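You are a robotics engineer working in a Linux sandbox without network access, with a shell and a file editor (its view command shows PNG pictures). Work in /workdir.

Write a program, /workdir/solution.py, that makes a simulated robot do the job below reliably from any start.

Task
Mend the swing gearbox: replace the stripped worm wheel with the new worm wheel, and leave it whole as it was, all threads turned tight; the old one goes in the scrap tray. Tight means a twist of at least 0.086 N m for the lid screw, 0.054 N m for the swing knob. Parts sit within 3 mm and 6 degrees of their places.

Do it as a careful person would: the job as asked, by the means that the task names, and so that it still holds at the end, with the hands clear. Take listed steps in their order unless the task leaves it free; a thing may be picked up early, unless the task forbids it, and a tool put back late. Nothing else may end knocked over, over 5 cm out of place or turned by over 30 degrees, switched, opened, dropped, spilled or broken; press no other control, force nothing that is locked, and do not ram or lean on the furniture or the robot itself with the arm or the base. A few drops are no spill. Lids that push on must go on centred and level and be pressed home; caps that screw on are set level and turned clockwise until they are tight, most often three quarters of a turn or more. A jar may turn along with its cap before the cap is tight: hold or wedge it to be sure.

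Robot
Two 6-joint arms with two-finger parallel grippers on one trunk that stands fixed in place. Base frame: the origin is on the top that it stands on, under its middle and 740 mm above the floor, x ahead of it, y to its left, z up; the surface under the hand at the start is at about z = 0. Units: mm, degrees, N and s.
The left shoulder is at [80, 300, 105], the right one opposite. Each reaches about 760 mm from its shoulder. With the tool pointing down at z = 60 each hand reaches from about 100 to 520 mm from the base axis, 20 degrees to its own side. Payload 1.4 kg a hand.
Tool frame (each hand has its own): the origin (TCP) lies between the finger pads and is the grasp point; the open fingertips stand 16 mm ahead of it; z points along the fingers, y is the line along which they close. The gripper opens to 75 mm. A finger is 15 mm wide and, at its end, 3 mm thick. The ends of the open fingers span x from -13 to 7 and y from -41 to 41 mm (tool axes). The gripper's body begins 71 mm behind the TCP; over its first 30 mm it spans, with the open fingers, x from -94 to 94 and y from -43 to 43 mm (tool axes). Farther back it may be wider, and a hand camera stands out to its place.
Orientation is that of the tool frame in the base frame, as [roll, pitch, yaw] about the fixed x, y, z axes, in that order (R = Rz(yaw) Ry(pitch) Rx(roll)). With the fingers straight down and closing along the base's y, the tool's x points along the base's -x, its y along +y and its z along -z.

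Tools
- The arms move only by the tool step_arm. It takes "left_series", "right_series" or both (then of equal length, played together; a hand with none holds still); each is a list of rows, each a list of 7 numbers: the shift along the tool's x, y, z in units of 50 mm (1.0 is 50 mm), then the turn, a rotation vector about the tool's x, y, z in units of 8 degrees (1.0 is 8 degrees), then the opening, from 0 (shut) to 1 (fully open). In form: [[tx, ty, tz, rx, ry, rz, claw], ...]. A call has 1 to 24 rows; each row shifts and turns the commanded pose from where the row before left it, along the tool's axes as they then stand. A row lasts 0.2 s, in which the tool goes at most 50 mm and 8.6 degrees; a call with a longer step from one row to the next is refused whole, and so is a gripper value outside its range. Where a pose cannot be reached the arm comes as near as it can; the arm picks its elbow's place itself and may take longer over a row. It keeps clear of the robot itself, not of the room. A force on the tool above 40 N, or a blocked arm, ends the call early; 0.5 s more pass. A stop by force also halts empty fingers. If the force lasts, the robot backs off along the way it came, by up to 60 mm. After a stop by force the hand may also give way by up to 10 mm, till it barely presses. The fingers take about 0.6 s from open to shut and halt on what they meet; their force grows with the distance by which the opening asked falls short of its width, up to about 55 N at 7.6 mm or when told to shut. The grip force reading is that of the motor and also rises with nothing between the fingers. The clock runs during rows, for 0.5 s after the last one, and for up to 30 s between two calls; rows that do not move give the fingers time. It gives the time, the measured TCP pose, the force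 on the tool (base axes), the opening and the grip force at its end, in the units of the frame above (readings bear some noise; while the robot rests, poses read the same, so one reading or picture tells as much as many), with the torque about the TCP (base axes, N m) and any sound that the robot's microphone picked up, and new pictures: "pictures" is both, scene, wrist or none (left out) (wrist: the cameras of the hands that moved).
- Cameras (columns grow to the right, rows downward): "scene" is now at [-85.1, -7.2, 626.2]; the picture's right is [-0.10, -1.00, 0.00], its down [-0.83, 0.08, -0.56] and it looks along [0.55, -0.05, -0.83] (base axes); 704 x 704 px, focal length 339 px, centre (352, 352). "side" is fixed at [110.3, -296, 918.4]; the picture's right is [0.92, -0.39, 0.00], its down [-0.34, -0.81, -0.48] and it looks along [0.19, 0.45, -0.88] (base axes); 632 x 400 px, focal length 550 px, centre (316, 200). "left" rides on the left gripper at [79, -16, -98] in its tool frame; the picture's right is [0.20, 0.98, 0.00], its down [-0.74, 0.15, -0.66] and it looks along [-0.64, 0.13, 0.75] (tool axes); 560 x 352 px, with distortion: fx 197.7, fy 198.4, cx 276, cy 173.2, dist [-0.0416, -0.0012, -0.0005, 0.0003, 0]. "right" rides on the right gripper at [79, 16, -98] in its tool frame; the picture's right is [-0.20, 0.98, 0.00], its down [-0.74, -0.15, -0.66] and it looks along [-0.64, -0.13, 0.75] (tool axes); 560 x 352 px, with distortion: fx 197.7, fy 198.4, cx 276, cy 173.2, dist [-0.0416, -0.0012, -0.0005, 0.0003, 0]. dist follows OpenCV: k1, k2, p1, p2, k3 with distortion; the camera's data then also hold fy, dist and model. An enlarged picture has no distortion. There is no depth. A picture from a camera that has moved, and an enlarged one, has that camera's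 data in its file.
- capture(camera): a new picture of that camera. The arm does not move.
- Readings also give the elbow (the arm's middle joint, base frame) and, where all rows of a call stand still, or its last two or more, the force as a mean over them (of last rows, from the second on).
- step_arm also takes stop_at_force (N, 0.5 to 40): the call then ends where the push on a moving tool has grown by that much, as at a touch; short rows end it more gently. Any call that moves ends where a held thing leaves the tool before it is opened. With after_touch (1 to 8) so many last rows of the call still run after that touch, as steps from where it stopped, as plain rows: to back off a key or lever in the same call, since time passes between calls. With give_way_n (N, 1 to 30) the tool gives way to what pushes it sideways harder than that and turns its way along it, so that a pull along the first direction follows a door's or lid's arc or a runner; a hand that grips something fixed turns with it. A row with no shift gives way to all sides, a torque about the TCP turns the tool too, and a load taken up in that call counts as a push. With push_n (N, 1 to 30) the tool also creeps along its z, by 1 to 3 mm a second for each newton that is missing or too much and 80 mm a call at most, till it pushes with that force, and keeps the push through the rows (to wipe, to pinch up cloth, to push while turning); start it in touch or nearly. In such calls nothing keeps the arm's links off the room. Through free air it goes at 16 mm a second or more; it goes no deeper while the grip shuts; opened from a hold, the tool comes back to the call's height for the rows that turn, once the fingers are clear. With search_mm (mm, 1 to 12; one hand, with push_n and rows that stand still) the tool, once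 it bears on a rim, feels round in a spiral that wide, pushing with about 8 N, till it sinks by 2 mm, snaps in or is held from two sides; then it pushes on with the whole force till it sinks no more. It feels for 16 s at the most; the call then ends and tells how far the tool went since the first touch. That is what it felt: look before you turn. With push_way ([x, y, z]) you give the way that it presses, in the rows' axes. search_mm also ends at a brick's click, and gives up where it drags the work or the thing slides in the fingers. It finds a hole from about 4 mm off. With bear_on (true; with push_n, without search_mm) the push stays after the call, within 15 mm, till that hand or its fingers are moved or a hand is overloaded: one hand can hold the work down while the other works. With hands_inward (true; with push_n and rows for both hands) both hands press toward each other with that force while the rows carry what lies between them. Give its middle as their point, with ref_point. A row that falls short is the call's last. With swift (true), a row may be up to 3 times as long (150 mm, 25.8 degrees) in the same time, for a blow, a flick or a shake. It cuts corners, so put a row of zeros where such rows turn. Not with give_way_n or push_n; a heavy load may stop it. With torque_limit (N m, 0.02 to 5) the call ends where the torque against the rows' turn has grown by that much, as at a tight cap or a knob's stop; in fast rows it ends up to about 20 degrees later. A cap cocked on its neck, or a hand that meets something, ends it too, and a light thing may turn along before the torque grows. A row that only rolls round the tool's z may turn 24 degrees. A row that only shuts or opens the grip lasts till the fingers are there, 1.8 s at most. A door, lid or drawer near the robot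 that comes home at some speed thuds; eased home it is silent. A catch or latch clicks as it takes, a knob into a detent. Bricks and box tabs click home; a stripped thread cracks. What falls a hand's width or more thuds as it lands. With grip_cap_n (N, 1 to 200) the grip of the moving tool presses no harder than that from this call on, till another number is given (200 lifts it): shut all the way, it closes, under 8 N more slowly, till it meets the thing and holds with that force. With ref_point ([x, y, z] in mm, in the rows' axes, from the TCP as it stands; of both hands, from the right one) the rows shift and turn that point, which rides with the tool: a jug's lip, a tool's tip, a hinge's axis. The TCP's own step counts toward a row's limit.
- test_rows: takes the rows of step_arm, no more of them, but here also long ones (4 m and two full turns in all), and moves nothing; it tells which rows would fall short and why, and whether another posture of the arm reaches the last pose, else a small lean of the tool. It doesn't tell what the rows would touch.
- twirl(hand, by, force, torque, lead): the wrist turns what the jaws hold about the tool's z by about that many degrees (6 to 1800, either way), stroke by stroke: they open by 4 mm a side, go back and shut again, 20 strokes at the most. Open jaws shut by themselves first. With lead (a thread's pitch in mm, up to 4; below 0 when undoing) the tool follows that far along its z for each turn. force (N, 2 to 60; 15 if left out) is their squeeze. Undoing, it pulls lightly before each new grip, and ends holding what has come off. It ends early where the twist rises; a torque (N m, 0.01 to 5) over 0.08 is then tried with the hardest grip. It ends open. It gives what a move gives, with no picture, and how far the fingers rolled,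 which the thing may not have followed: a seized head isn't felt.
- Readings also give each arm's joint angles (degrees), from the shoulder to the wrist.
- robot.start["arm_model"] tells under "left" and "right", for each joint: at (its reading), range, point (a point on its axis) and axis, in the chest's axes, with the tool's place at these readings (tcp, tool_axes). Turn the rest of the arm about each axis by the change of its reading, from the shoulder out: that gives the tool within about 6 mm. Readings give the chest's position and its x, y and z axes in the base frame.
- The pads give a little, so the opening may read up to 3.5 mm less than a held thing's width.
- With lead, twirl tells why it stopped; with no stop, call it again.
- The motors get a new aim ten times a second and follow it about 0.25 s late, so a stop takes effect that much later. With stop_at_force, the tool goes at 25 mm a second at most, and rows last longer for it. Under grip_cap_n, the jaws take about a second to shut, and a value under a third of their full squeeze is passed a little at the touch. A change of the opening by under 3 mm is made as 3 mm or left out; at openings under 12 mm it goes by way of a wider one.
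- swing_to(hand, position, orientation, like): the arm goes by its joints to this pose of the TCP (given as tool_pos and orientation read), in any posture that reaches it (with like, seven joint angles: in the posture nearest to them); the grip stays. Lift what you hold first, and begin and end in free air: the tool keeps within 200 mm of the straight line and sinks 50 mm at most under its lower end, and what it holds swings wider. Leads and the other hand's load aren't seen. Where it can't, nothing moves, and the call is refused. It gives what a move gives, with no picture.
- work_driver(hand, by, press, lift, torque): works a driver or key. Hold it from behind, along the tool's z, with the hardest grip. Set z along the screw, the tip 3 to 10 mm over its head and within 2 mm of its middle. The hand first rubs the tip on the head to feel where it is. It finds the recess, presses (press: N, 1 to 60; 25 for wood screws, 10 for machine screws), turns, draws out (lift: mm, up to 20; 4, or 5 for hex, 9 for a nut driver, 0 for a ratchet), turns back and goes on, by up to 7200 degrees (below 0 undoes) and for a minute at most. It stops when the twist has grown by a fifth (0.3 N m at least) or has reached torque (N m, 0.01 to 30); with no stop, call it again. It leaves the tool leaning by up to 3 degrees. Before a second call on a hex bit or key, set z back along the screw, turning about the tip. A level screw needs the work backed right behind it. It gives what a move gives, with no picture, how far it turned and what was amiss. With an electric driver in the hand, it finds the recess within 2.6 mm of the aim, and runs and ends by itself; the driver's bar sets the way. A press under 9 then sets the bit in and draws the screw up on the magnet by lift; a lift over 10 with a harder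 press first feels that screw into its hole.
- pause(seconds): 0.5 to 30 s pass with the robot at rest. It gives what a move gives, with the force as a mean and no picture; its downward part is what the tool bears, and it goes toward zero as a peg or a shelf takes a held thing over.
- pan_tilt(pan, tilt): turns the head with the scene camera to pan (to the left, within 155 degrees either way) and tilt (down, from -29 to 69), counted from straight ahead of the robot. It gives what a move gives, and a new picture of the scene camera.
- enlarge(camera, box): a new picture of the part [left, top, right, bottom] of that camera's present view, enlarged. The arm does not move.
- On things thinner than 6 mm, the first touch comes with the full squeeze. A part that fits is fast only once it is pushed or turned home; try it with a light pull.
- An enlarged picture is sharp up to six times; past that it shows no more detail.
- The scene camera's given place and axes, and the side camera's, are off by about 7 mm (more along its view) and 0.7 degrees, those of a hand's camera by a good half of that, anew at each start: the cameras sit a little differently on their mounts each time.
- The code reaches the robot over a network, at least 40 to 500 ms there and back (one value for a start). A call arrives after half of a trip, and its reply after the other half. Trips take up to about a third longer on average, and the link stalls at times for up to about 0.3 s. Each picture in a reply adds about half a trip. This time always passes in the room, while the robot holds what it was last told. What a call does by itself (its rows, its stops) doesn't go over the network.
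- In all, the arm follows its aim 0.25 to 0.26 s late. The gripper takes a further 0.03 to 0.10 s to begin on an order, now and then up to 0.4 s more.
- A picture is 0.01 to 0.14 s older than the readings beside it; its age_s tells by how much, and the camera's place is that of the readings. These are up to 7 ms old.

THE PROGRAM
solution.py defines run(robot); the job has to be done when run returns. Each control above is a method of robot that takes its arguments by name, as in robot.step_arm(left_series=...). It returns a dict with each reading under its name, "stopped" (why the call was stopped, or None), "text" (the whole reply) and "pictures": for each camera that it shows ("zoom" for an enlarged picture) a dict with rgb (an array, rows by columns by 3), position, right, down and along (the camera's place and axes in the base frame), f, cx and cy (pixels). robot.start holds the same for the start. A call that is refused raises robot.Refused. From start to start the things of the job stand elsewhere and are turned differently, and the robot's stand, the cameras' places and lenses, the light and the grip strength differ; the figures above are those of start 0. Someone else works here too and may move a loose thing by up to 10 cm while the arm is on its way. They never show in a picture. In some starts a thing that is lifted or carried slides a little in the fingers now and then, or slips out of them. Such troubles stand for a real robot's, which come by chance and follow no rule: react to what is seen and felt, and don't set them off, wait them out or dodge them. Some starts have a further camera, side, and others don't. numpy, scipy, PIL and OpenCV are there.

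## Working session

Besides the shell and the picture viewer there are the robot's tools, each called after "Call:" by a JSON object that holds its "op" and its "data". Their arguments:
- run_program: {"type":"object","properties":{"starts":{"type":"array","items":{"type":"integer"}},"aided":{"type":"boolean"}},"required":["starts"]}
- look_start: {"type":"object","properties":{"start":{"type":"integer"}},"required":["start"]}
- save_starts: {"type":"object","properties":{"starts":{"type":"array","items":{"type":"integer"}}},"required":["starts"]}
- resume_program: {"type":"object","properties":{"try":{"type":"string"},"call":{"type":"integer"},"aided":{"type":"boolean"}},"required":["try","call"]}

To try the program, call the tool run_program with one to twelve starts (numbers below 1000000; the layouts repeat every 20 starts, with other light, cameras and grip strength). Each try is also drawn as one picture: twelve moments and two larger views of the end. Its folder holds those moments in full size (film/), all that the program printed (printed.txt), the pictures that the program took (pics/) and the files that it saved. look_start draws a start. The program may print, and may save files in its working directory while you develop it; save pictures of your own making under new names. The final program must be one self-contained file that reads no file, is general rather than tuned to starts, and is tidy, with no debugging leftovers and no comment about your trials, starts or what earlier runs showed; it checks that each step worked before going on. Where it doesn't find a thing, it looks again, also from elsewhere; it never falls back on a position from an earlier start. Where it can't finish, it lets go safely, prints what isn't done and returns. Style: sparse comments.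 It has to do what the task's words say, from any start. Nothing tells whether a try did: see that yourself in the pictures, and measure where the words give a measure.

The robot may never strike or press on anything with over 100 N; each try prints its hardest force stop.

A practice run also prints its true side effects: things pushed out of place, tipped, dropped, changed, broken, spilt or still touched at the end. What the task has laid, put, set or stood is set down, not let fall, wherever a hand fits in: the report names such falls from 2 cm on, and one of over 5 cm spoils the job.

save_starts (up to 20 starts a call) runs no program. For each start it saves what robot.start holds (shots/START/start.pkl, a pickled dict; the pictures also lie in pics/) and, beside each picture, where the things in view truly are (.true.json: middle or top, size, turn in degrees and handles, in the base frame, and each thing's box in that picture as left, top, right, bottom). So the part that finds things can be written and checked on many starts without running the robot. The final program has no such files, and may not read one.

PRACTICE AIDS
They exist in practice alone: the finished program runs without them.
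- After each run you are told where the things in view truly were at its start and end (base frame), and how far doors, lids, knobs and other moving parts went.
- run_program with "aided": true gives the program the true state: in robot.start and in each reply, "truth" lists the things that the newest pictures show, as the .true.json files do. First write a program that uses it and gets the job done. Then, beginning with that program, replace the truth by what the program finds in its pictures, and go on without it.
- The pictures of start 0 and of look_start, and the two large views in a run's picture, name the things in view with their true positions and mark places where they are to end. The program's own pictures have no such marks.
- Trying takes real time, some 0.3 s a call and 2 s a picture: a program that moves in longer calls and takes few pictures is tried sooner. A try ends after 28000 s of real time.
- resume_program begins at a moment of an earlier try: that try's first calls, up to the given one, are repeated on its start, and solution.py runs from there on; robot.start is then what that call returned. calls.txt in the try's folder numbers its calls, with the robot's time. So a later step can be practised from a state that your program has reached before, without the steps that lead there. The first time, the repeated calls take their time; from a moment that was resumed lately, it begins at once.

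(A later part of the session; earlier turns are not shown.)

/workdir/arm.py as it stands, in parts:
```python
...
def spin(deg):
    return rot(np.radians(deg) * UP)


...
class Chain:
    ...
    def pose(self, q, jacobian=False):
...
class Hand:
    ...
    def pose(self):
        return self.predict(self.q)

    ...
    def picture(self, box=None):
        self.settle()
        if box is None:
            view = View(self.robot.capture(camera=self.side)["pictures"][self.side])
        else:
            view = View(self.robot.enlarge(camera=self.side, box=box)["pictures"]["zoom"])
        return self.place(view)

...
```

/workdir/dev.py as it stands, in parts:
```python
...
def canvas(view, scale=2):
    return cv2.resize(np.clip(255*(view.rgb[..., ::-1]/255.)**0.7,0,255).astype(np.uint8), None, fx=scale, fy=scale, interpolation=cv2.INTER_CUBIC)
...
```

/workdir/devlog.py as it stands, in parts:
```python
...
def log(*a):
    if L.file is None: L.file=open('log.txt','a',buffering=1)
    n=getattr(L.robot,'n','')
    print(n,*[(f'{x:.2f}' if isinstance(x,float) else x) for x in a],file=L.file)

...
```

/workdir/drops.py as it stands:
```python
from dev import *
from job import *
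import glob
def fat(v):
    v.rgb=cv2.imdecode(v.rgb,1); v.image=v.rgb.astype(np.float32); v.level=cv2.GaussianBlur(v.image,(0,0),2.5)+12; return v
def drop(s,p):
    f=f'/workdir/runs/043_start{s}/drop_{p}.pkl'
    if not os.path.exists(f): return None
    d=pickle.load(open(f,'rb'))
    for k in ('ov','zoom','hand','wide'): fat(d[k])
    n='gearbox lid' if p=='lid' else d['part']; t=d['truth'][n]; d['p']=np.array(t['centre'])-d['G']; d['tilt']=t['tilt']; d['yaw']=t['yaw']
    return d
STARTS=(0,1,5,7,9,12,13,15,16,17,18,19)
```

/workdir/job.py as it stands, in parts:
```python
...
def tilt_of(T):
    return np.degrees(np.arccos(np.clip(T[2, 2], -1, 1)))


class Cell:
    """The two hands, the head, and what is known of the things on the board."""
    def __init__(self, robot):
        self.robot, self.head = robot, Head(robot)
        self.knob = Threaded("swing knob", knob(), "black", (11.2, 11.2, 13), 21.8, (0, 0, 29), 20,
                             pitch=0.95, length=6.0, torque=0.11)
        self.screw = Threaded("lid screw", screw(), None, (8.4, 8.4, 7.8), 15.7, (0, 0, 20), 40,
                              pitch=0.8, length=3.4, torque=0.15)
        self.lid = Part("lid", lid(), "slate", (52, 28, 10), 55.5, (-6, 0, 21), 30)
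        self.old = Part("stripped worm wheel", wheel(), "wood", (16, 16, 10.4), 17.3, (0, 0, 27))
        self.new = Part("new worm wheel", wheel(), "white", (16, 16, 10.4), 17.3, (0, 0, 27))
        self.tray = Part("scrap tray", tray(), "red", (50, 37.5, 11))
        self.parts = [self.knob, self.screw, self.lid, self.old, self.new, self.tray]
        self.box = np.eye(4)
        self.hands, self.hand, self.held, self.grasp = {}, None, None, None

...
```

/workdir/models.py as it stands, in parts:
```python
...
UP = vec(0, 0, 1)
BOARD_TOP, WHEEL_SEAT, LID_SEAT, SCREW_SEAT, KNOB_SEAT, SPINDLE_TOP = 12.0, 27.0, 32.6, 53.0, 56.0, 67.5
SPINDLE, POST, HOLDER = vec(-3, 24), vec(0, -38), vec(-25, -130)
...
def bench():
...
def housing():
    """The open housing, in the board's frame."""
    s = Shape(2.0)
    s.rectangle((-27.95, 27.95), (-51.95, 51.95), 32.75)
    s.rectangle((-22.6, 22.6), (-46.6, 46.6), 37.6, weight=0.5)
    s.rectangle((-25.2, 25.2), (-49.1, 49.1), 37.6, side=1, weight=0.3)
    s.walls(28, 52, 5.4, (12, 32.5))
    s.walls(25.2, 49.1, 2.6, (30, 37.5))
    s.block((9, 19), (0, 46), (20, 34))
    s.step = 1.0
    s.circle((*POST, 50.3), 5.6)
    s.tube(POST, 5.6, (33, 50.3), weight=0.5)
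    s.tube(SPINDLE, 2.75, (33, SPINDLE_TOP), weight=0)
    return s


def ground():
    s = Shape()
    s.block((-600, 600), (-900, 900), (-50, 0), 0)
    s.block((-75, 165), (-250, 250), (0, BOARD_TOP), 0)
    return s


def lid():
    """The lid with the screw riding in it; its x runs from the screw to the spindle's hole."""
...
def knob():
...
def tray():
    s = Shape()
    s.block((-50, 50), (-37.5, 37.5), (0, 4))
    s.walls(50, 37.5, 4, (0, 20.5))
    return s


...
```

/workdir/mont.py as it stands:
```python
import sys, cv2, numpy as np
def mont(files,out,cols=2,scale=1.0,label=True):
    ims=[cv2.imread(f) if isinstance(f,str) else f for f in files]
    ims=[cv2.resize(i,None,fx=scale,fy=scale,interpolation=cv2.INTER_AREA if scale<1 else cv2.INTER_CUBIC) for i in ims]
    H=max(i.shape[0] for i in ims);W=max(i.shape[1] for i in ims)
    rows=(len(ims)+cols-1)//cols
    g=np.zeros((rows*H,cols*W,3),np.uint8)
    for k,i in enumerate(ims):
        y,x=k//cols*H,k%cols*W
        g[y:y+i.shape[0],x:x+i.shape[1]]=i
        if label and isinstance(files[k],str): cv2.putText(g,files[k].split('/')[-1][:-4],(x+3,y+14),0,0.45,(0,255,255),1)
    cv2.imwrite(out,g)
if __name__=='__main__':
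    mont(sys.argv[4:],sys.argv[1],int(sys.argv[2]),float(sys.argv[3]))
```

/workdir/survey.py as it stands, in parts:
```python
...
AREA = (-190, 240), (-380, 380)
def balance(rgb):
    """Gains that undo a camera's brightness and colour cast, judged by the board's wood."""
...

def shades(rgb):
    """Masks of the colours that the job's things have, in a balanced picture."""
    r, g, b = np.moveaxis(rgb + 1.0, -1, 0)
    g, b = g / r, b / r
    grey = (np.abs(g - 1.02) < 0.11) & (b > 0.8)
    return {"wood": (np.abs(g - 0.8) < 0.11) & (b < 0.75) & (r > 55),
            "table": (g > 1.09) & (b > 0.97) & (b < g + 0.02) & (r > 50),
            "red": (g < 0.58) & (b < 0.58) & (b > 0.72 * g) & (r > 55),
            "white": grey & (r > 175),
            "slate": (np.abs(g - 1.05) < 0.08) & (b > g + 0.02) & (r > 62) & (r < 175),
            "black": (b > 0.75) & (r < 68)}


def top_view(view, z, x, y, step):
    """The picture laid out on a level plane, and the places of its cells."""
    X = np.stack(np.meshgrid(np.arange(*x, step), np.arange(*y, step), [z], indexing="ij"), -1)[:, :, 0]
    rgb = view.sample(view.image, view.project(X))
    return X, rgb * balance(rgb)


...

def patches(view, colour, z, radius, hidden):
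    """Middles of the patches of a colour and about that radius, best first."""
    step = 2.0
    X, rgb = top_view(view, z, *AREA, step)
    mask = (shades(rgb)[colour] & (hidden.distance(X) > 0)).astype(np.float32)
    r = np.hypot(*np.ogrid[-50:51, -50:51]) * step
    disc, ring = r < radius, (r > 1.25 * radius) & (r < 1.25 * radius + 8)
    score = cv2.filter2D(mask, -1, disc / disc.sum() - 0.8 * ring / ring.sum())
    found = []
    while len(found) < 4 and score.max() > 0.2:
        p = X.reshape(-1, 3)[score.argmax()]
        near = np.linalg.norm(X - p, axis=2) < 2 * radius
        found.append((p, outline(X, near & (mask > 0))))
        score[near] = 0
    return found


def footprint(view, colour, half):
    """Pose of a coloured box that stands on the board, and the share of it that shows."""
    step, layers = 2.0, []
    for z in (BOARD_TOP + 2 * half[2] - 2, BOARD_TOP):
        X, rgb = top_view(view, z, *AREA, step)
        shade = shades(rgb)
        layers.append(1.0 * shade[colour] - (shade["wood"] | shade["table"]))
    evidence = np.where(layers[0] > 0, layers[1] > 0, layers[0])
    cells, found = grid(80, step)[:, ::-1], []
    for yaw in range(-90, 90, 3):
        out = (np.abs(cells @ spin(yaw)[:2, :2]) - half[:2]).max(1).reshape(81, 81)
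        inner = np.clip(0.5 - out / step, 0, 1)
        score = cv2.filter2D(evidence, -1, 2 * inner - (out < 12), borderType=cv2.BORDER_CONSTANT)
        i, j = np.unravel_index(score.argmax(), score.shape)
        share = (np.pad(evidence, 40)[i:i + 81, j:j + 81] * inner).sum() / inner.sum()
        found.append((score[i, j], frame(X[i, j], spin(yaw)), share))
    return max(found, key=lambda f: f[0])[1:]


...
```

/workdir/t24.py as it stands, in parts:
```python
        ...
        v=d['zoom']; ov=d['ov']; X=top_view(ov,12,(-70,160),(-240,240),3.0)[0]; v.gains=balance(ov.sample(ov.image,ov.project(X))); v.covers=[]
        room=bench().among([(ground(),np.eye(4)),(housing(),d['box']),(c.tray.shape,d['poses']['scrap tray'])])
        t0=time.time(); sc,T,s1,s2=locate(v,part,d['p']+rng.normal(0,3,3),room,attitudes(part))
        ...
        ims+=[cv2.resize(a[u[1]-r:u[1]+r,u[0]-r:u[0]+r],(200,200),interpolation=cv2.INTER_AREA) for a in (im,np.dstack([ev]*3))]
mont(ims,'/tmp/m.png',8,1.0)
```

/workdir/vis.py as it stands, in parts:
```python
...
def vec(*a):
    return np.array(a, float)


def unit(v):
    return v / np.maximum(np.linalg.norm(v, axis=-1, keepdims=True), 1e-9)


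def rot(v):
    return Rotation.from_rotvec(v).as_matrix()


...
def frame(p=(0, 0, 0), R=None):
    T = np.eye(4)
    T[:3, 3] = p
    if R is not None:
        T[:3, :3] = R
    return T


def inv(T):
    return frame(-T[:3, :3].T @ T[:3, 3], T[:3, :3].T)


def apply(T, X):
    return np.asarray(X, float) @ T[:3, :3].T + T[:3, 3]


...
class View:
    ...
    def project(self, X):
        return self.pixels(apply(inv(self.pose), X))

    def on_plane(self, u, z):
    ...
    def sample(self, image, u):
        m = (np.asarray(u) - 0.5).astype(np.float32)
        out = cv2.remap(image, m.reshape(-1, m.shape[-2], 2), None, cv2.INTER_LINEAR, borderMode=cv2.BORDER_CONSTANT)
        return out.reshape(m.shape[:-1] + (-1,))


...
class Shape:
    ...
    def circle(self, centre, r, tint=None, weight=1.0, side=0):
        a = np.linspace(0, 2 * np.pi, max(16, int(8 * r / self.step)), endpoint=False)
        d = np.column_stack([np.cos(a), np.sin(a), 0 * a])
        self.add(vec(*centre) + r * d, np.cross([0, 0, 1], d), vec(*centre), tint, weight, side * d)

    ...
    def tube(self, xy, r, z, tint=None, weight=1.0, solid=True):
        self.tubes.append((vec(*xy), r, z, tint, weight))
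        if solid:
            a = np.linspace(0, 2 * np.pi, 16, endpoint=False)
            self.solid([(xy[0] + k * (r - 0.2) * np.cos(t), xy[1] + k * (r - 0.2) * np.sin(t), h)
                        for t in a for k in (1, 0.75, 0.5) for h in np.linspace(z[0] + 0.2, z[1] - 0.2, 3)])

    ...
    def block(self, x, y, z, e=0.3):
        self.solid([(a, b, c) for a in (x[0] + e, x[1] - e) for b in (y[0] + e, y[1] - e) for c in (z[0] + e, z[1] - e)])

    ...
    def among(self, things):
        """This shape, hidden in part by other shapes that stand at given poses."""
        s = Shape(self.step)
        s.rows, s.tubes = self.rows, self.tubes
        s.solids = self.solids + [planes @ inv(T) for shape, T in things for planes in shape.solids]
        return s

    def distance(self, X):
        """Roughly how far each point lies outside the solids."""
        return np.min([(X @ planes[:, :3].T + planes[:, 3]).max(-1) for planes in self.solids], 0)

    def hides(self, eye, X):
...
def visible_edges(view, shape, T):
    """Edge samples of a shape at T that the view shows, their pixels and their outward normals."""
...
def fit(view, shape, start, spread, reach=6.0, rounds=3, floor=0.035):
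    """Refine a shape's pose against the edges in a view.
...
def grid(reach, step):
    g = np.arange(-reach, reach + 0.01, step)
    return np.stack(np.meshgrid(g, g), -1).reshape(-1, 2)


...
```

```bash
cd /workdir && cp job.py old/job_c1.py && cp survey.py old/survey_c1.py && cp loose.py old/loose_c1.py && python3 - <<'E'
import re
s=open('models.py').read()
s=s.replace('''    s.block((9, 19), (0, 46), (20, 34))
''','''    s.block((12.5, 19), (0, 46), (20, 34))
''')
s=s.replace('''    s.tube(SPINDLE, 2.75, (33, SPINDLE_TOP), weight=0)
''','''    s.tube(SPINDLE, 2.75, (33, SPINDLE_TOP), weight=0)
    s.tube(SPINDLE, 8, (12, WHEEL_SEAT - 1), weight=0)
''')
open('models.py','w').write(s)

s=open('survey.py').read()
a=s.index('def shades'); b=s.index('def top_view')
s=s[:a]+'''def shades(rgb):
    """Masks of the large coloured surfaces in a balanced picture."""
    r, g, b = np.moveaxis(rgb + 1.0, -1, 0)
    g, b = g / r, b / r
    return {"wood": (np.abs(g - 0.8) < 0.11) & (b < 0.75) & (r > 55),
            "table": (g > 1.09) & (b > 0.97) & (b < g + 0.02) & (r > 50),
            "red": (g < 0.58) & (b < 0.58) & (b > 0.72 * g) & (r > 55)}


'''+s[b:]
a=s.index('def patches'); b=s.index('def footprint')
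s=s[:a]+s[b:]
open('survey.py','w').write(s)
E
cat > loose.py <<'E'
from survey import *


def likeness(rgb, colour):
    """From -1 to 1, how much each pixel of a balanced picture looks like a colour."""
    def ramp(v, no, yes):
        return np.clip((v - no) / (yes - no), 0, 1)
    r, g, b = np.moveaxis(rgb + 1.0, -1, 0)
    g, b = g / r, b / r
    neutral = ramp(b, 0.68, 0.82) * ramp(g - b, 0.2, 0.12) * ramp(g, 1.11, 1.07)
    if colour == "white":
        like = neutral * (1 + ramp(r, 130, 240)) * ramp(r, 50, 100)
    elif colour == "black":
        like = ramp(r, 85, 58) * (1.4 + 0.6 * neutral) * ramp(g, 0.5, 0.65) * ramp(r, 2, 6)
    elif colour == "slate":
        like = ramp(g, 1.13, 1.09) * ramp(g, 0.6, 0.7) * ramp(r, 150, 120) * (1 + ramp(b - g, -0.01, 0.04) * ramp(r, 50, 70))
    else:
        like = ramp(g, 0.6, 0.68) * (1.2 * ramp(b, 0.54, 0.49) + 0.8 * ramp(r + 400 * b, 390, 340)) * ramp(b, 0.7, 0.6)
    return (like - 1).astype(np.float32)


def patches(view, part):
    """Places where a picture shows a patch of the part's colour and size, best first."""
    step, radius = 2.0, np.sqrt(part.area / np.pi)
    X, rgb = top_view(view, BOARD_TOP + part.half[2], *AREA, step)
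    r = np.hypot(*np.ogrid[-50:51, -50:51]) * step
    disc, ring = r < 0.9 * radius, (r > 1.3 * radius) & (r < 1.3 * radius + 8)
    score = cv2.filter2D(np.maximum(likeness(rgb, part.colour), 0), -1, disc / disc.sum() - 0.8 * ring / ring.sum())
    found = []
    while len(found) < 5 and score.max() > 0.12:
        found.append(X.reshape(-1, 3)[score.argmax()])
        log('   patch', found[-1], float(score.max()))
        score[np.linalg.norm(X - found[-1], axis=2) < 1.4 * radius] = 0
    return found


def facing(view, p, reach, step):
    """A square of points round p that faces the camera."""
    ray = unit(p - view.pose[:3, 3])
    right = unit(np.cross(view.pose[:3, 1], ray))
    n = int(reach / step)
    g = np.arange(-n, n + 1) * step
    return p + g[None, :, None] * right + g[:, None, None] * np.cross(ray, right)


def attitudes(part, level):
    """Rotations in which a part may lie, on level ground or not, each with a bonus for the likelier ones."""
    if not part.round:
        tilts = [(0, 0)] if level else [(a, b) for a in range(-32, 33, 8) for b in range(-16, 17, 8)]
        return [(spin(yaw) @ rot(np.radians([a, b, 0])), 0.02 * (a == b == 0)) for yaw in range(0, 360, 10) for a, b in tilts]
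    tilts = part.rests if level else sorted({*range(0, 181, 12), *part.rests})
    return [(spin(yaw) @ rot(vec(0, np.radians(tilt), 0)), 0.04 * (tilt in part.rests) + 0.05 * (tilt == 0))
            for tilt in tilts for yaw in np.linspace(0, 360, 1 + int(30 * np.sin(np.radians(tilt))), endpoint=False)]


def is_level(room, p, reach):
    around = grid(reach, reach / 6)
    around = p[:2] + around[np.linalg.norm(around, axis=1) <= reach]
    filled = [room.distance(np.column_stack([around, np.full(len(around), z)])) < 0 for z in (6, BOARD_TOP + 6)]
    return filled[0].all() == filled[0].any() and not filled[1].any()


def settle(part, R, eye, p, room):
    """Pose on the ray from eye through p at which a part, turned by R, comes to lie on something."""
    middle = R @ (part.half[2] * UP)
    skin = part.shape.skin @ R.T - middle
    places = eye + (p - eye) * ((np.arange(6, 85, 0.7) - eye[2]) / (p - eye)[2])[:, None]
    overlap = np.clip(0.3 - room.distance(places[:, None] + skin), 0, 2).sum(1)
    return frame(places[(places[:, 2] + overlap).argmin()] - middle, R)


def templates(part, T, eye, points):
    """The part's outline and its bore at T, as masks over a square of points."""
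    o, n = apply(inv(T), eye), len(points)
    rays = apply(inv(T), points.reshape(-1, 3)) - o
    hole = np.zeros(n * n, bool)
    for centre, r, side in part.shape.bores:
        if (o - centre)[2] * side > 0:
            hole |= np.linalg.norm(o + rays * (centre - o)[2] / rays[:, 2:] - centre, axis=1) < r
    return [m.reshape(n, n).astype(np.float32) for m in (part.shape.hides(o, o + 2 * rays), hole)]


def locate(view, gains, part, p, room):
    """How well a part matches the picture near p, however it lies, and its pose."""
    eye, size = view.pose[:3, 3], np.linalg.norm(part.half)
    step = size / 22
    wide, narrow = facing(view, p, 1.35 * size + 14, step), facing(view, p, 1.1 * size, step)
    rgb = view.sample(cv2.GaussianBlur(view.image, (0, 0), 1.0), view.project(wide)) * gains
    body = likeness(rgb, part.colour)
    shown = np.median(rgb[..., 0][body > 0.3]) if (body > 0.3).any() else 100.0
    dark = np.clip(2.5 * (0.9 - rgb[..., 0] / shown), 0, 1).astype(np.float32)
    n, rough, fine = len(narrow), [], []
    for R, bonus in attitudes(part, is_level(room, p, part.half[0] + 6)):
        inside, hole = templates(part, frame(p - R @ (part.half[2] * UP), R), eye, narrow)
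        ring, rim = (cv2.dilate(m, np.ones((5, 5))) - m for m in (inside, hole))
        score = cv2.matchTemplate(body, inside - hole - 0.5 * ring, cv2.TM_CCORR) * step ** 2 / part.area + bonus
        if hole.any():
            weight = 0.3 * min(1, hole.sum() * step ** 2 / 25)
            score += weight * (cv2.matchTemplate(dark, hole / hole.sum() - rim / rim.sum(), cv2.TM_CCORR) - 0.2)
        i, j = np.unravel_index(score.argmax(), score.shape)
        rough.append((score[i, j], R, wide[i + n // 2, j + n // 2]))
    for score, R, q in sorted(rough, key=lambda f: -f[0])[:30]:
        spread = (1.5, 1.5, 1.5, 3, 3, 0.1) if part.round else (5, 5, 5, 4, 4, 4)
        T, share, _ = fit(view, part.shape, settle(part, R, eye, q, room), spread, reach=6 if part.round else 14)
        amount = visible_edges(view, part.shape, T)[0][:, 12].sum() / part.shape.rows[:, 12].sum()
        fine.append((score + amount * (share - 0.4), T))
    score, T = max(fine, key=lambda f: f[0])
    return score, settle(part, T[:3, :3], eye, apply(T, part.half[2] * UP), room) if part.round else T
E
cat > t25.py <<'E'
from drops import *
import loose, sys, time
from loose import *
c=Cell(None)
c.knob.rests,c.old.rests,c.new.rests=(0,90,180),(0,117,180),(0,117,180); c.old.colour='brass'
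c.knob.area,c.old.area,c.new.area,c.lid.area=520,800,800,6500
sc=[]
loose.log=lambda *a: sc.append(a[2])
for p,part in (('stripped',c.old),('new',c.new),('swing',c.knob),('lid',c.lid)):
    if p not in sys.argv: continue
    for s in STARTS:
        d=drop(s,p)
        if d is None: continue
        ov=d['ov']; sc.clear()
        ps=patches(ov,part); q=ov.on_plane(ov.project(d['p']),ps[0][2]) if ps else 0
        X=top_view(ov,12,(-70,160),(-240,240),3.0)[0]
        print(p,s,d['tilt'],(balance(ov.image)/balance(ov.sample(ov.image,ov.project(X)))).round(2),' '.join(f"{np.linalg.norm(x-q):.0f}({v:.2f})" for x,v in zip(ps,sc)))
E
python3 t25.py stripped new swing lid
```

```text
stripped 0 0 [1.   1.   0.99] 2(0.46) 235(0.28) 274(0.26) 179(0.25) 252(0.24)
stripped 1 117 [0.99 0.99 0.99] 2(0.62) 187(0.31) 217(0.28) 194(0.26) 124(0.25)
stripped 5 117 [1.   0.99 1.  ] 4(0.57) 367(0.27) 346(0.24) 48(0.23) 306(0.23)
stripped 7 117 [1.   0.99 0.99] 4(0.91) 243(0.30) 195(0.29) 280(0.28) 301(0.28)
stripped 9 117 [1. 1. 1.] 2(0.95) 315(0.68) 318(0.54) 220(0.34) 76(0.26)
stripped 12 29 [1.   1.   0.99] 4(0.92) 168(0.32) 205(0.29) 282(0.27) 264(0.26)
stripped 13 0 [1. 1. 1.] 7(0.56) 236(0.32) 341(0.29) 324(0.27) 238(0.27)
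stripped 15 117 [1.   1.01 1.  ] 2(0.96) 99(0.34) 182(0.31) 253(0.30) 264(0.28)
stripped 16 54 [1.   0.99 0.99] 3(0.93) 254(0.27) 336(0.26) 273(0.23) 315(0.23)
stripped 17 0 [1.   0.99 0.98] 0(0.39) 191(0.34) 281(0.28) 224(0.28) 260(0.25)
stripped 18 116 [1. 1. 1.] 6(0.53) 181(0.25) 278(0.25) 259(0.22) 221(0.22)
stripped 19 0 [1. 1. 1.] 9(0.50) 226(0.32) 276(0.29) 59(0.27) 309(0.27)
new 0 0 [1.   1.   0.99] 1(0.63) 345(0.60) 370(0.57) 367(0.53) 58(0.53)
new 1 0 [0.99 0.99 0.99] 3(0.78) 226(0.54) 193(0.52) 402(0.51) 441(0.49)
new 7 0 [1.   0.99 0.99] 0(0.80) 425(0.52) 257(0.52) 187(0.51) 406(0.50)
new 9 0 [1. 1. 1.] 0(0.79) 213(0.53) 249(0.53) 136(0.52) 405(0.52)
new 12 0 [1. 1. 1.] 1(0.75) 442(0.58) 446(0.50) 250(0.50) 224(0.48)
new 13 0 [1. 1. 1.] 2(0.79) 272(0.54) 265(0.53) 185(0.53) 505(0.51)
new 15 0 [1.01 1.01 0.99] 3(0.80) 262(0.55) 239(0.54) 477(0.52) 471(0.51)
new 16 35 [0.99 0.99 0.99] 4(0.74) 272(0.57) 310(0.53) 88(0.51) 359(0.51)
new 17 0 [0.99 0.99 0.99] 2(0.77) 223(0.61) 243(0.54) 358(0.51) 243(0.49)
new 18 0 [1. 1. 1.] 0(0.82) 518(0.59) 288(0.55) 192(0.54) 114(0.52)
new 19 117 [1.   1.   0.99] 3(0.91) 294(0.58) 150(0.56) 72(0.53) 418(0.51)
swing 0 0 [1.   1.   0.99] 6(0.81) 543(0.68) 493(0.60) 198(0.55) 194(0.48)
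swing 1 0 [0.99 0.99 0.99] 5(0.87) 437(0.72) 362(0.62) 322(0.61) 230(0.57)
swing 5 15 [1.   1.   0.99] 5(0.93) 345(0.64) 379(0.61) 349(0.59) 375(0.52)
swing 7 180 [1.   0.99 0.99] 285(0.80) 449(0.71) 1(0.69) 332(0.64) 373(0.57)
swing 9 0 [1.   0.99 0.99] 6(0.90) 304(0.77) 388(0.68) 398(0.67) 381(0.62)
swing 12 0 [1. 1. 1.] 5(0.74) 380(0.70) 403(0.69) 326(0.66) 398(0.54)
swing 13 72 [1.   1.   0.99] 345(0.78) 1(0.76) 410(0.72) 317(0.60) 191(0.55)
swing 15 0 [1.01 1.   1.  ] 3(0.82) 422(0.68) 460(0.67) 302(0.60) 329(0.57)
swing 16 0 [1.   0.99 0.99] 7(0.85) 237(0.65) 455(0.60) 286(0.57) 317(0.57)
swing 17 0 [1.   0.99 0.98] 6(0.78) 226(0.65) 275(0.56) 198(0.56) 180(0.56)
swing 18 30 [1.01 1.   1.  ] 4(0.99) 350(0.60) 346(0.57) 320(0.56) 362(0.56)
swing 19 0 [1.   1.   0.99] 7(0.80) 197(0.75) 184(0.56) 204(0.55) 57(0.52)
lid 0 15 [1. 1. 1.] 6(0.78) 390(0.18) 278(0.18) 62(0.13)
lid 1 25 [1.   0.99 0.99] 5(0.75) 345(0.35) 333(0.29) 286(0.21) 450(0.19)
lid 5 0 [1. 1. 1.] 7(0.76) 415(0.14) 273(0.13) 61(0.12)
lid 7 0 [1.   1.   0.99] 7(0.75) 477(0.53) 276(0.52) 317(0.38) 315(0.29)
lid 9 0 [1. 1. 1.] 8(0.74) 249(0.35) 282(0.30) 269(0.29) 302(0.21)
lid 12 0 [1. 1. 1.] 7(0.77) 489(0.35) 319(0.35) 342(0.25) 326(0.21)
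lid 13 0 [1. 1. 1.] 9(0.74) 288(0.34) 315(0.28) 243(0.22) 289(0.17)
lid 15 24 [1. 1. 1.] 4(0.77) 283(0.44) 484(0.17) 244(0.16) 61(0.15)
lid 16 0 [1.   0.99 0.99] 8(0.76) 457(0.68) 318(0.64) 320(0.28) 258(0.20)
lid 17 0 [1.   0.99 0.99] 5(0.77) 403(0.71) 321(0.69) 284(0.24) 361(0.20)
lid 18 0 [1. 1. 1.] 6(0.77) 268(0.20) 430(0.18) 63(0.13)
lid 19 25 [1. 1. 1.] 4(0.76) 327(0.57) 451(0.21) 259(0.19) 60(0.14)
```

```bash
cd /workdir && cat > t26.py <<'E'
from drops import *
import loose, sys, time
from loose import *
from mont import mont
c=Cell(None)
c.knob.rests,c.old.rests,c.new.rests=(0,90,180),(0,117,180),(0,117,180); c.old.colour='brass'
c.knob.area,c.old.area,c.new.area,c.lid.area=520,800,800,6500
loose.log=lambda *a: 0
ims=[]
for p,part in (('stripped',c.old),('new',c.new),('swing',c.knob),('lid',c.lid)):
    if p not in sys.argv: continue
    for s in STARTS:
        d=drop(s,p)
        if d is None: continue
        ov=d['ov']; ov.covers=[]; d['zoom'].covers=[]; g=balance(ov.image)
        room=bench().among([(ground(),np.eye(4)),(housing(),d['box']),(c.tray.shape,d['poses']['scrap tray'])])
        ps=patches(ov,part); q=ov.on_plane(ov.project(d['p']),ps[0][2]); out=[]
        for x in ps[:4]:
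            true=np.linalg.norm(x-q)<15
            if not true and part is c.lid and x is not ps[1]: continue
            t0=time.time(); sc,T=locate(d['zoom'] if true else ov,g,part,x,room)
            if true: out.append(f"[{sc:.2f} e{(d['p']-apply(T,part.half[2]*UP)).round(0)} t{d['tilt']}/{tilt_of(T):.0f} {time.time()-t0:.0f}s]")
            else: out.append(f"{sc:.2f}@{x[0]:.0f},{x[1]:.0f}")
        print(p,s,*out,flush=True)
        if s in (7,13) and p=='swing':
            im=canvas(ov,1)
            for x in ps: cv2.circle(im,tuple(int(v) for v in ov.project(x)),14,(0,255,0),1)
            ims.append(im)
if ims: mont(ims,'/tmp/m.png',2,1.0)
E
(python3 t26.py stripped new > /tmp/a.txt &  python3 t26.py swing lid > /tmp/b.txt; wait); cat /tmp/a.txt /tmp/b.txt
```

```text
stripped 0 [1.14 e[-0.  0.  2.] t0/1 2s] 0.02@-10,-192 0.21@130,-220 0.19@-30,-128
stripped 1 [0.70 e[ 4. -3. -3.] t117/91 2s] 0.24@-28,-128 0.21@130,-220 0.21@132,-196
stripped 5 [0.71 e[-2. -2.  0.] t117/119 2s] 0.12@130,-220 0.20@134,-198 0.24@58,180
stripped 7 [1.20 e[-1. -0.  1.] t117/116 1s] 0.21@-30,-124 0.13@140,-112 0.20@134,-198
stripped 9 [1.09 e[-1. -0.  1.] t117/116 2s] 0.58@-6,-230 0.47@-46,-224 0.28@-30,-126
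stripped 12 [1.31 e[ 2. -1. -2.] t29/30 2s] 0.19@-30,-126 0.25@138,-126 0.24@130,-220
stripped 13 [1.38 e[ 1. -0.  0.] t0/0 1s] 0.24@-30,-124 0.18@-10,-238 0.18@130,-218
stripped 15 [1.17 e[-1. -0. -1.] t117/115 2s] 0.15@102,-54 0.23@-30,-126 0.28@30,-218
stripped 16 [1.22 e[ 0. -1.  1.] t54/52 2s] 0.14@-30,-128 0.16@130,-220 0.12@134,-154
stripped 17 [1.10 e[ 1. -0. -2.] t0/0 2s] 0.31@138,-114 0.19@130,-220 0.22@134,-156
stripped 18 [0.68 e[ 1.  0. -1.] t116/107 2s] 0.21@-30,-128 0.18@130,-220 0.19@134,-198
stripped 19 [1.24 e[ 1. -0.  0.] t0/0 1s] 0.25@-30,-126 0.20@8,-190 0.15@116,72
new 0 [1.20 e[ 1. -0.  0.] t0/1 2s] 0.54@-162,-350 0.69@232,194 0.59@-128,-380
new 1 [1.31 e[ 1. -0.  0.] t0/0 1s] 0.67@232,196 0.44@-60,-38 0.59@234,-194
new 7 [1.28 e[ 0. -0.  0.] t0/1 1s] 0.58@236,-194 0.62@230,194 0.43@-64,-38
new 9 [1.30 e[0. 0. 0.] t0/1 1s] 0.44@-64,-38 0.64@228,194 0.47@-64,42
new 12 [1.22 e[0. 0. 0.] t0/1 1s] 0.58@238,-178 0.46@-114,-254 0.58@230,210
new 13 [1.29 e[0. 0. 0.] t0/1 1s] 0.64@228,194 0.47@-60,-38 0.47@-64,42
new 15 [1.32 e[0. 0. 0.] t0/1 1s] 0.66@230,196 0.47@-64,-38 0.59@238,-194
new 16 [1.14 e[ 2.  0. -4.] t35/34 2s] 0.64@238,196 0.61@238,-194 0.44@-64,40
new 17 [1.26 e[1. 0. 0.] t0/0 1s] 0.59@238,-190 0.53@-114,-298 0.62@224,198
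new 18 [1.34 e[0. 1. 0.] t0/1 2s] 0.40@-166,-352 0.63@230,194 0.47@-64,-38
new 19 [1.17 e[-0. -0.  1.] t117/116 1s] 0.69@230,194 0.49@-64,-38 0.46@-64,40
swing 0 [1.01 e[ 1.  0. -1.] t0/1 1s] 0.71@-124,340 0.94@-190,268 0.94@-164,-314
swing 1 [0.96 e[-0.  0. -1.] t0/0 1s] 0.96@26,-324 0.65@-126,-246 1.01@-190,-182
swing 5 [1.16 e[ 1.  1. -1.] t15/14 2s] 0.93@-190,268 0.48@-124,338 0.95@-190,-314
swing 7 0.90@-146,362 0.99@86,-322 [0.95 e[ 1. -0.  0.] t180/179 1s] 1.00@-154,-174
swing 9 [1.12 e[-8.  2. 10.] t0/8 2s] 0.99@42,-284 0.88@-142,-320 0.59@174,-356
swing 12 [1.03 e[ 0.  0. -1.] t0/0 1s] 0.95@86,-336 0.94@-158,362 1.02@-152,-176
swing 13 0.76@-128,-246 [0.80 e[ 0. -1.  0.] t72/73 2s] 0.99@46,-328 0.98@-190,-182
swing 15 [0.88 e[ 1.  0. -1.] t0/1 2s] 0.95@24,-346 0.91@52,-380 1.00@-190,-182
swing 16 [0.89 e[ 0. -1. -1.] t0/3 1s] 1.04@-152,-226 0.93@-154,314 0.96@72,-380
swing 17 [1.05 e[ 1. -0. -1.] t0/1 1s] 1.00@-154,-226 0.92@-172,-328 0.89@-116,-264
swing 18 [1.36 e[ 2. -0. -2.] t30/29 2s] 0.57@-126,-352 0.93@-190,268 0.94@-190,-284
swing 19 [1.01 e[ 1. -0. -1.] t0/1 1s] 0.92@30,-338 0.93@12,-326 1.00@-190,-180
lid 0 [1.05 e[ 0. -0. -0.] t15/15 5s] 0.49@-190,218
lid 1 [0.94 e[  7.  -2. -11.] t25/26 5s] 0.05@-54,-380
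lid 5 [1.24 e[ 1. -0. -1.] t0/1 3s] 0.38@-190,218
lid 7 [1.25 e[-0. -0. -1.] t0/1 5s] 0.30@-190,322
lid 9 [1.18 e[ 1. -0. -1.] t0/0 5s] 0.36@102,-324
lid 12 [1.19 e[-0. -0. -0.] t0/1 5s] 0.26@-190,324
lid 13 [1.22 e[ 0. -0. -1.] t0/0 3s] 0.38@136,-380
lid 15 [0.98 e[ 4. -2. -5.] t24/23 5s] 0.30@72,-380
lid 16 [1.27 e[ 0. -0. -1.] t0/0 5s] 0.43@-190,272
lid 17 [1.26 e[-0.  0. -1.] t0/1 4s] 0.49@-190,272
lid 18 [1.23 e[ 0.  0. -1.] t0/1 3s] 0.55@-190,-236
lid 19 [0.98 e[ 0. -0.  0.] t25/24 5s] 0.38@84,-380
```

View /tmp/m.png

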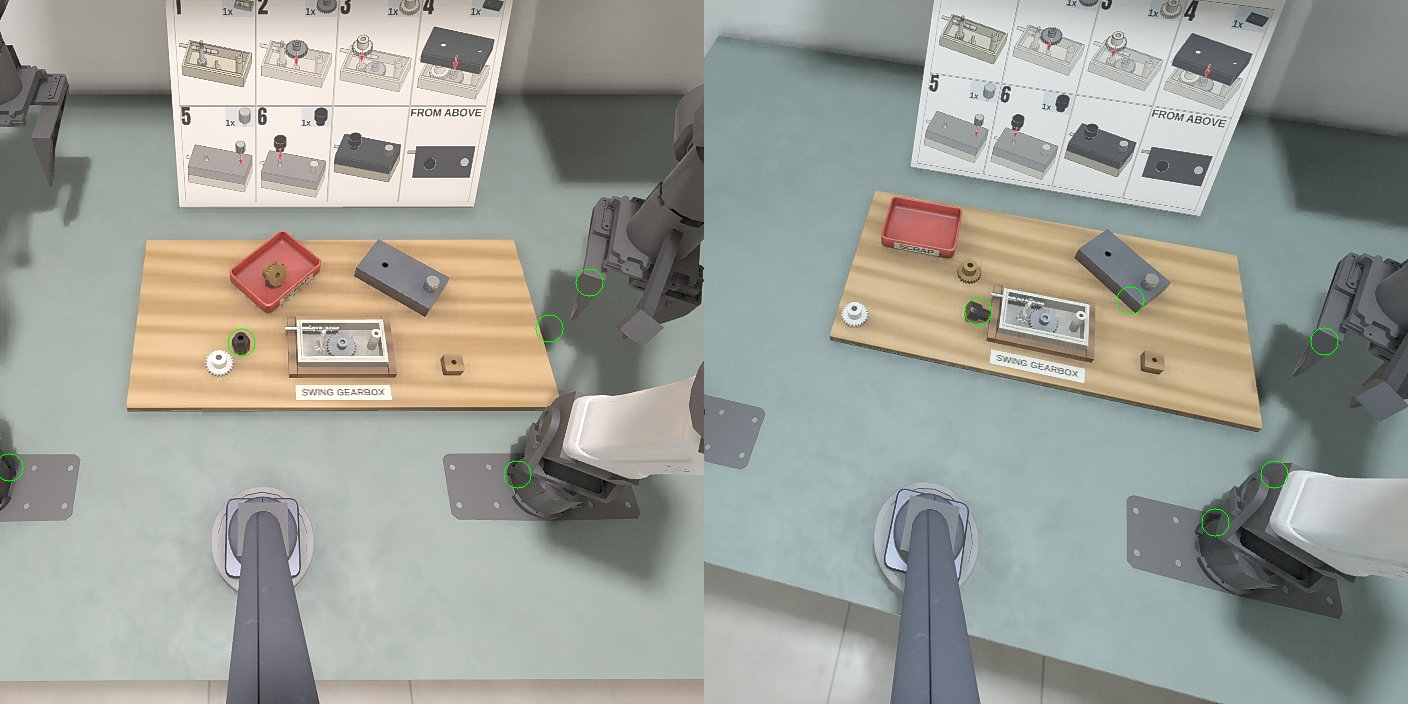

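```bash
cd /workdir && cat runs/04[23]_*/log.txt | awk '$2=="fix"{n++; if($3<0.58)f++; if($3<0.65)g++} END{print n,f,g}'; grep -B1 -A1 -E "fix 0\.([0-4].|5[0-7]) " runs/04[23]_*/log.txt | cut -c1-150 | head -40; grep -h "find lid" runs/042_*/log.txt | grep -v screw | awk '{print $(NF-7)}' | head -0; grep -hE "find (lid|stripped|new|swing)" runs/04[23]_*/log.txt | grep -v "lid screw" | sed -E 's/.*find ([a-z]+).*yaw [-0-9.]+ ([0-9.]+).*/\1 \2/' | sort | awk '{a[$1]=a[$1]" "$2} END{for(k in a){n=split(a[k],v," "); print k,n,v[1],v[2],v[3],v[4],v[5],v[6],v[int(n/2)]}}'
```

```text
976  
swing 64 0.17 0.57 0.58 0.59 0.60 0.60 0.68
new 48 0.30 0.45 0.57 0.59 0.62 0.62 0.77
lid 59 0.57 0.61 0.61 0.63 0.63 0.63 0.66
stripped 8 0.78 0.85 0.87 0.87 0.89 0.92 0.87
```

```bash
cd /workdir && ls runs/042_start3 | head -20; grep -n -B6 -A8 "TROUBLE" runs/042_start3/log.txt | cut -c1-220 | head -50; grep -H -B3 -E "find new.* 0\.(30|45) " runs/04[23]_*/log.txt | cut -c1-200
```

```text
calls.txt
ck_0005_knob_off.pkl
ck_0160_lid_off.pkl
ck_0283_old_out.pkl
ck_0330_trouble.pkl
ck_0335_trouble.pkl
ck_0341_trouble.pkl
film
film.png
fit
log.txt
pics
printed.txt
solution.py
139-325   rests 50.33 0.87 0.39 | housing [ 0. -1.  0.] t0
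140-326    >> step_arm  the right forearm leant on something, up to 6 N
141-327    >> step_arm  the right forearm leant on something, up to 6 N
142-328    >> pause  the right forearm leant on something, up to 6 N
143-329   fix 0.95 [-1.34 -1.58  2.78] [102.   191.28  94.59] lean [-0.38 -0.04] yaw -29.8
144-330   find scrap tray [106.11 196.57  11.97] lean [ 0.16 -0.05] yaw 90.1 0.42 | err [ -1.1 -26.6   0. ] y-90 t0
145:330 TROUBLE old_out the scrap tray isn't where it was
146-330 == trouble t 683.50
147-330 [ckpt 0330_trouble call 330]
148-331    >> step_arm  the right forearm leant on something, up to 6 N
149-332    >> step_arm  the right forearm leant on something, up to 6 N
150-334 spot scrap tray [103.41 193.22  11.97] lean [ 0.19 -0.01] yaw 90.1 0.58 | err [  1.6 -23.2   0. ] y-90 t0
151-335    >> step_arm stopped in row 5 (left hand): the held thing left the tool; the commanded pose is now the measured one the right forearm leant on something, up to 6 N heard: thud
152:335 TROUBLE old_out the left arm was stopped (stopped in row 5 (left hand): the held thing left the tool; the commanded pose is now the measured one)
153-335 == trouble t 692.30
154-335 [ckpt 0335_trouble call 335]
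155-338 spot stripped worm wheel [ 40.25 322.22  12.01] lean [ 0.07 -0.1 ] yaw -0.0 0.35 | err [17.7  5.8 -9.4] y-139 t117
156-339 spot stripped worm wheel [  53.69 -228.88   11.99] lean [0.02 0.05] yaw 0.0 0.24 | err [  4.3 556.9  -9.4] y-139 t117
157-340 spot stripped worm wheel [ 63.92 225.32  12.01] lean [-0.01 -0.01] yaw 0.0 0.22 | err [ -5.9 102.7  -9.4] y-139 t117
158-341 spot stripped worm wheel [ -74.2  -235.37   12.01] lean [-0.02  0.02] yaw -0.0 0.23 | err [132.2 563.4  -9.4] y-139 t117
159:341 TROUBLE old_out the stripped worm wheel isn't in sight
160-341 == trouble t 694.00
161-341 [ckpt 0341_trouble call 341]
162-341 FAILED gave up
runs/042_start13/log.txt-351   fix 0.91 [-2.81 -0.   -1.79] [-43.47 223.99  69.54] lean [0.08 0.09] yaw 9.8
runs/042_start13/log.txt-352   find new worm wheel [-40.79 226.34  12.15] lean [-0.03 -0.22] yaw -0.0 0.78 | err [-0.2 -0.3  0.4] y-104 t0
runs/042_start13/log.txt-355   fix 0.85 [ 0.38 -0.11  0.46] [-43.6  222.33  36.07] lean [0.99 1.02] yaw 9.7
runs/042_start13/log.txt:356   find new worm wheel [-40.56 227.45  12.71] lean [0.07 0.28] yaw -0.0 0.45 | err [-0.5 -0.5  0.9] y-104 t5
--
runs/043_start5/log.txt-339   fix 0.88 [ 1.04 -2.73  1.02] [100.41 156.32 124.83] lean [-0.01 -0.17] yaw -51.5
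runs/043_start5/log.txt-343 LANDED stripped worm wheel [ 87. 144.  28.] -140.00 117 True from [  1.82   4.39 -80.54]
runs/043_start5/log.txt-348   fix 0.90 [1.23 1.03 0.02] [-95.44  63.89  71.48] lean [-0.2   0.11] yaw -60.0
runs/043_start5/log.txt:349   find new worm wheel [-91.86  69.14  12.12] lean [-0.14 -0.07] yaw 0.0 0.30 | err [ 6.9 -3.1 -4.5] y-28 t37
```

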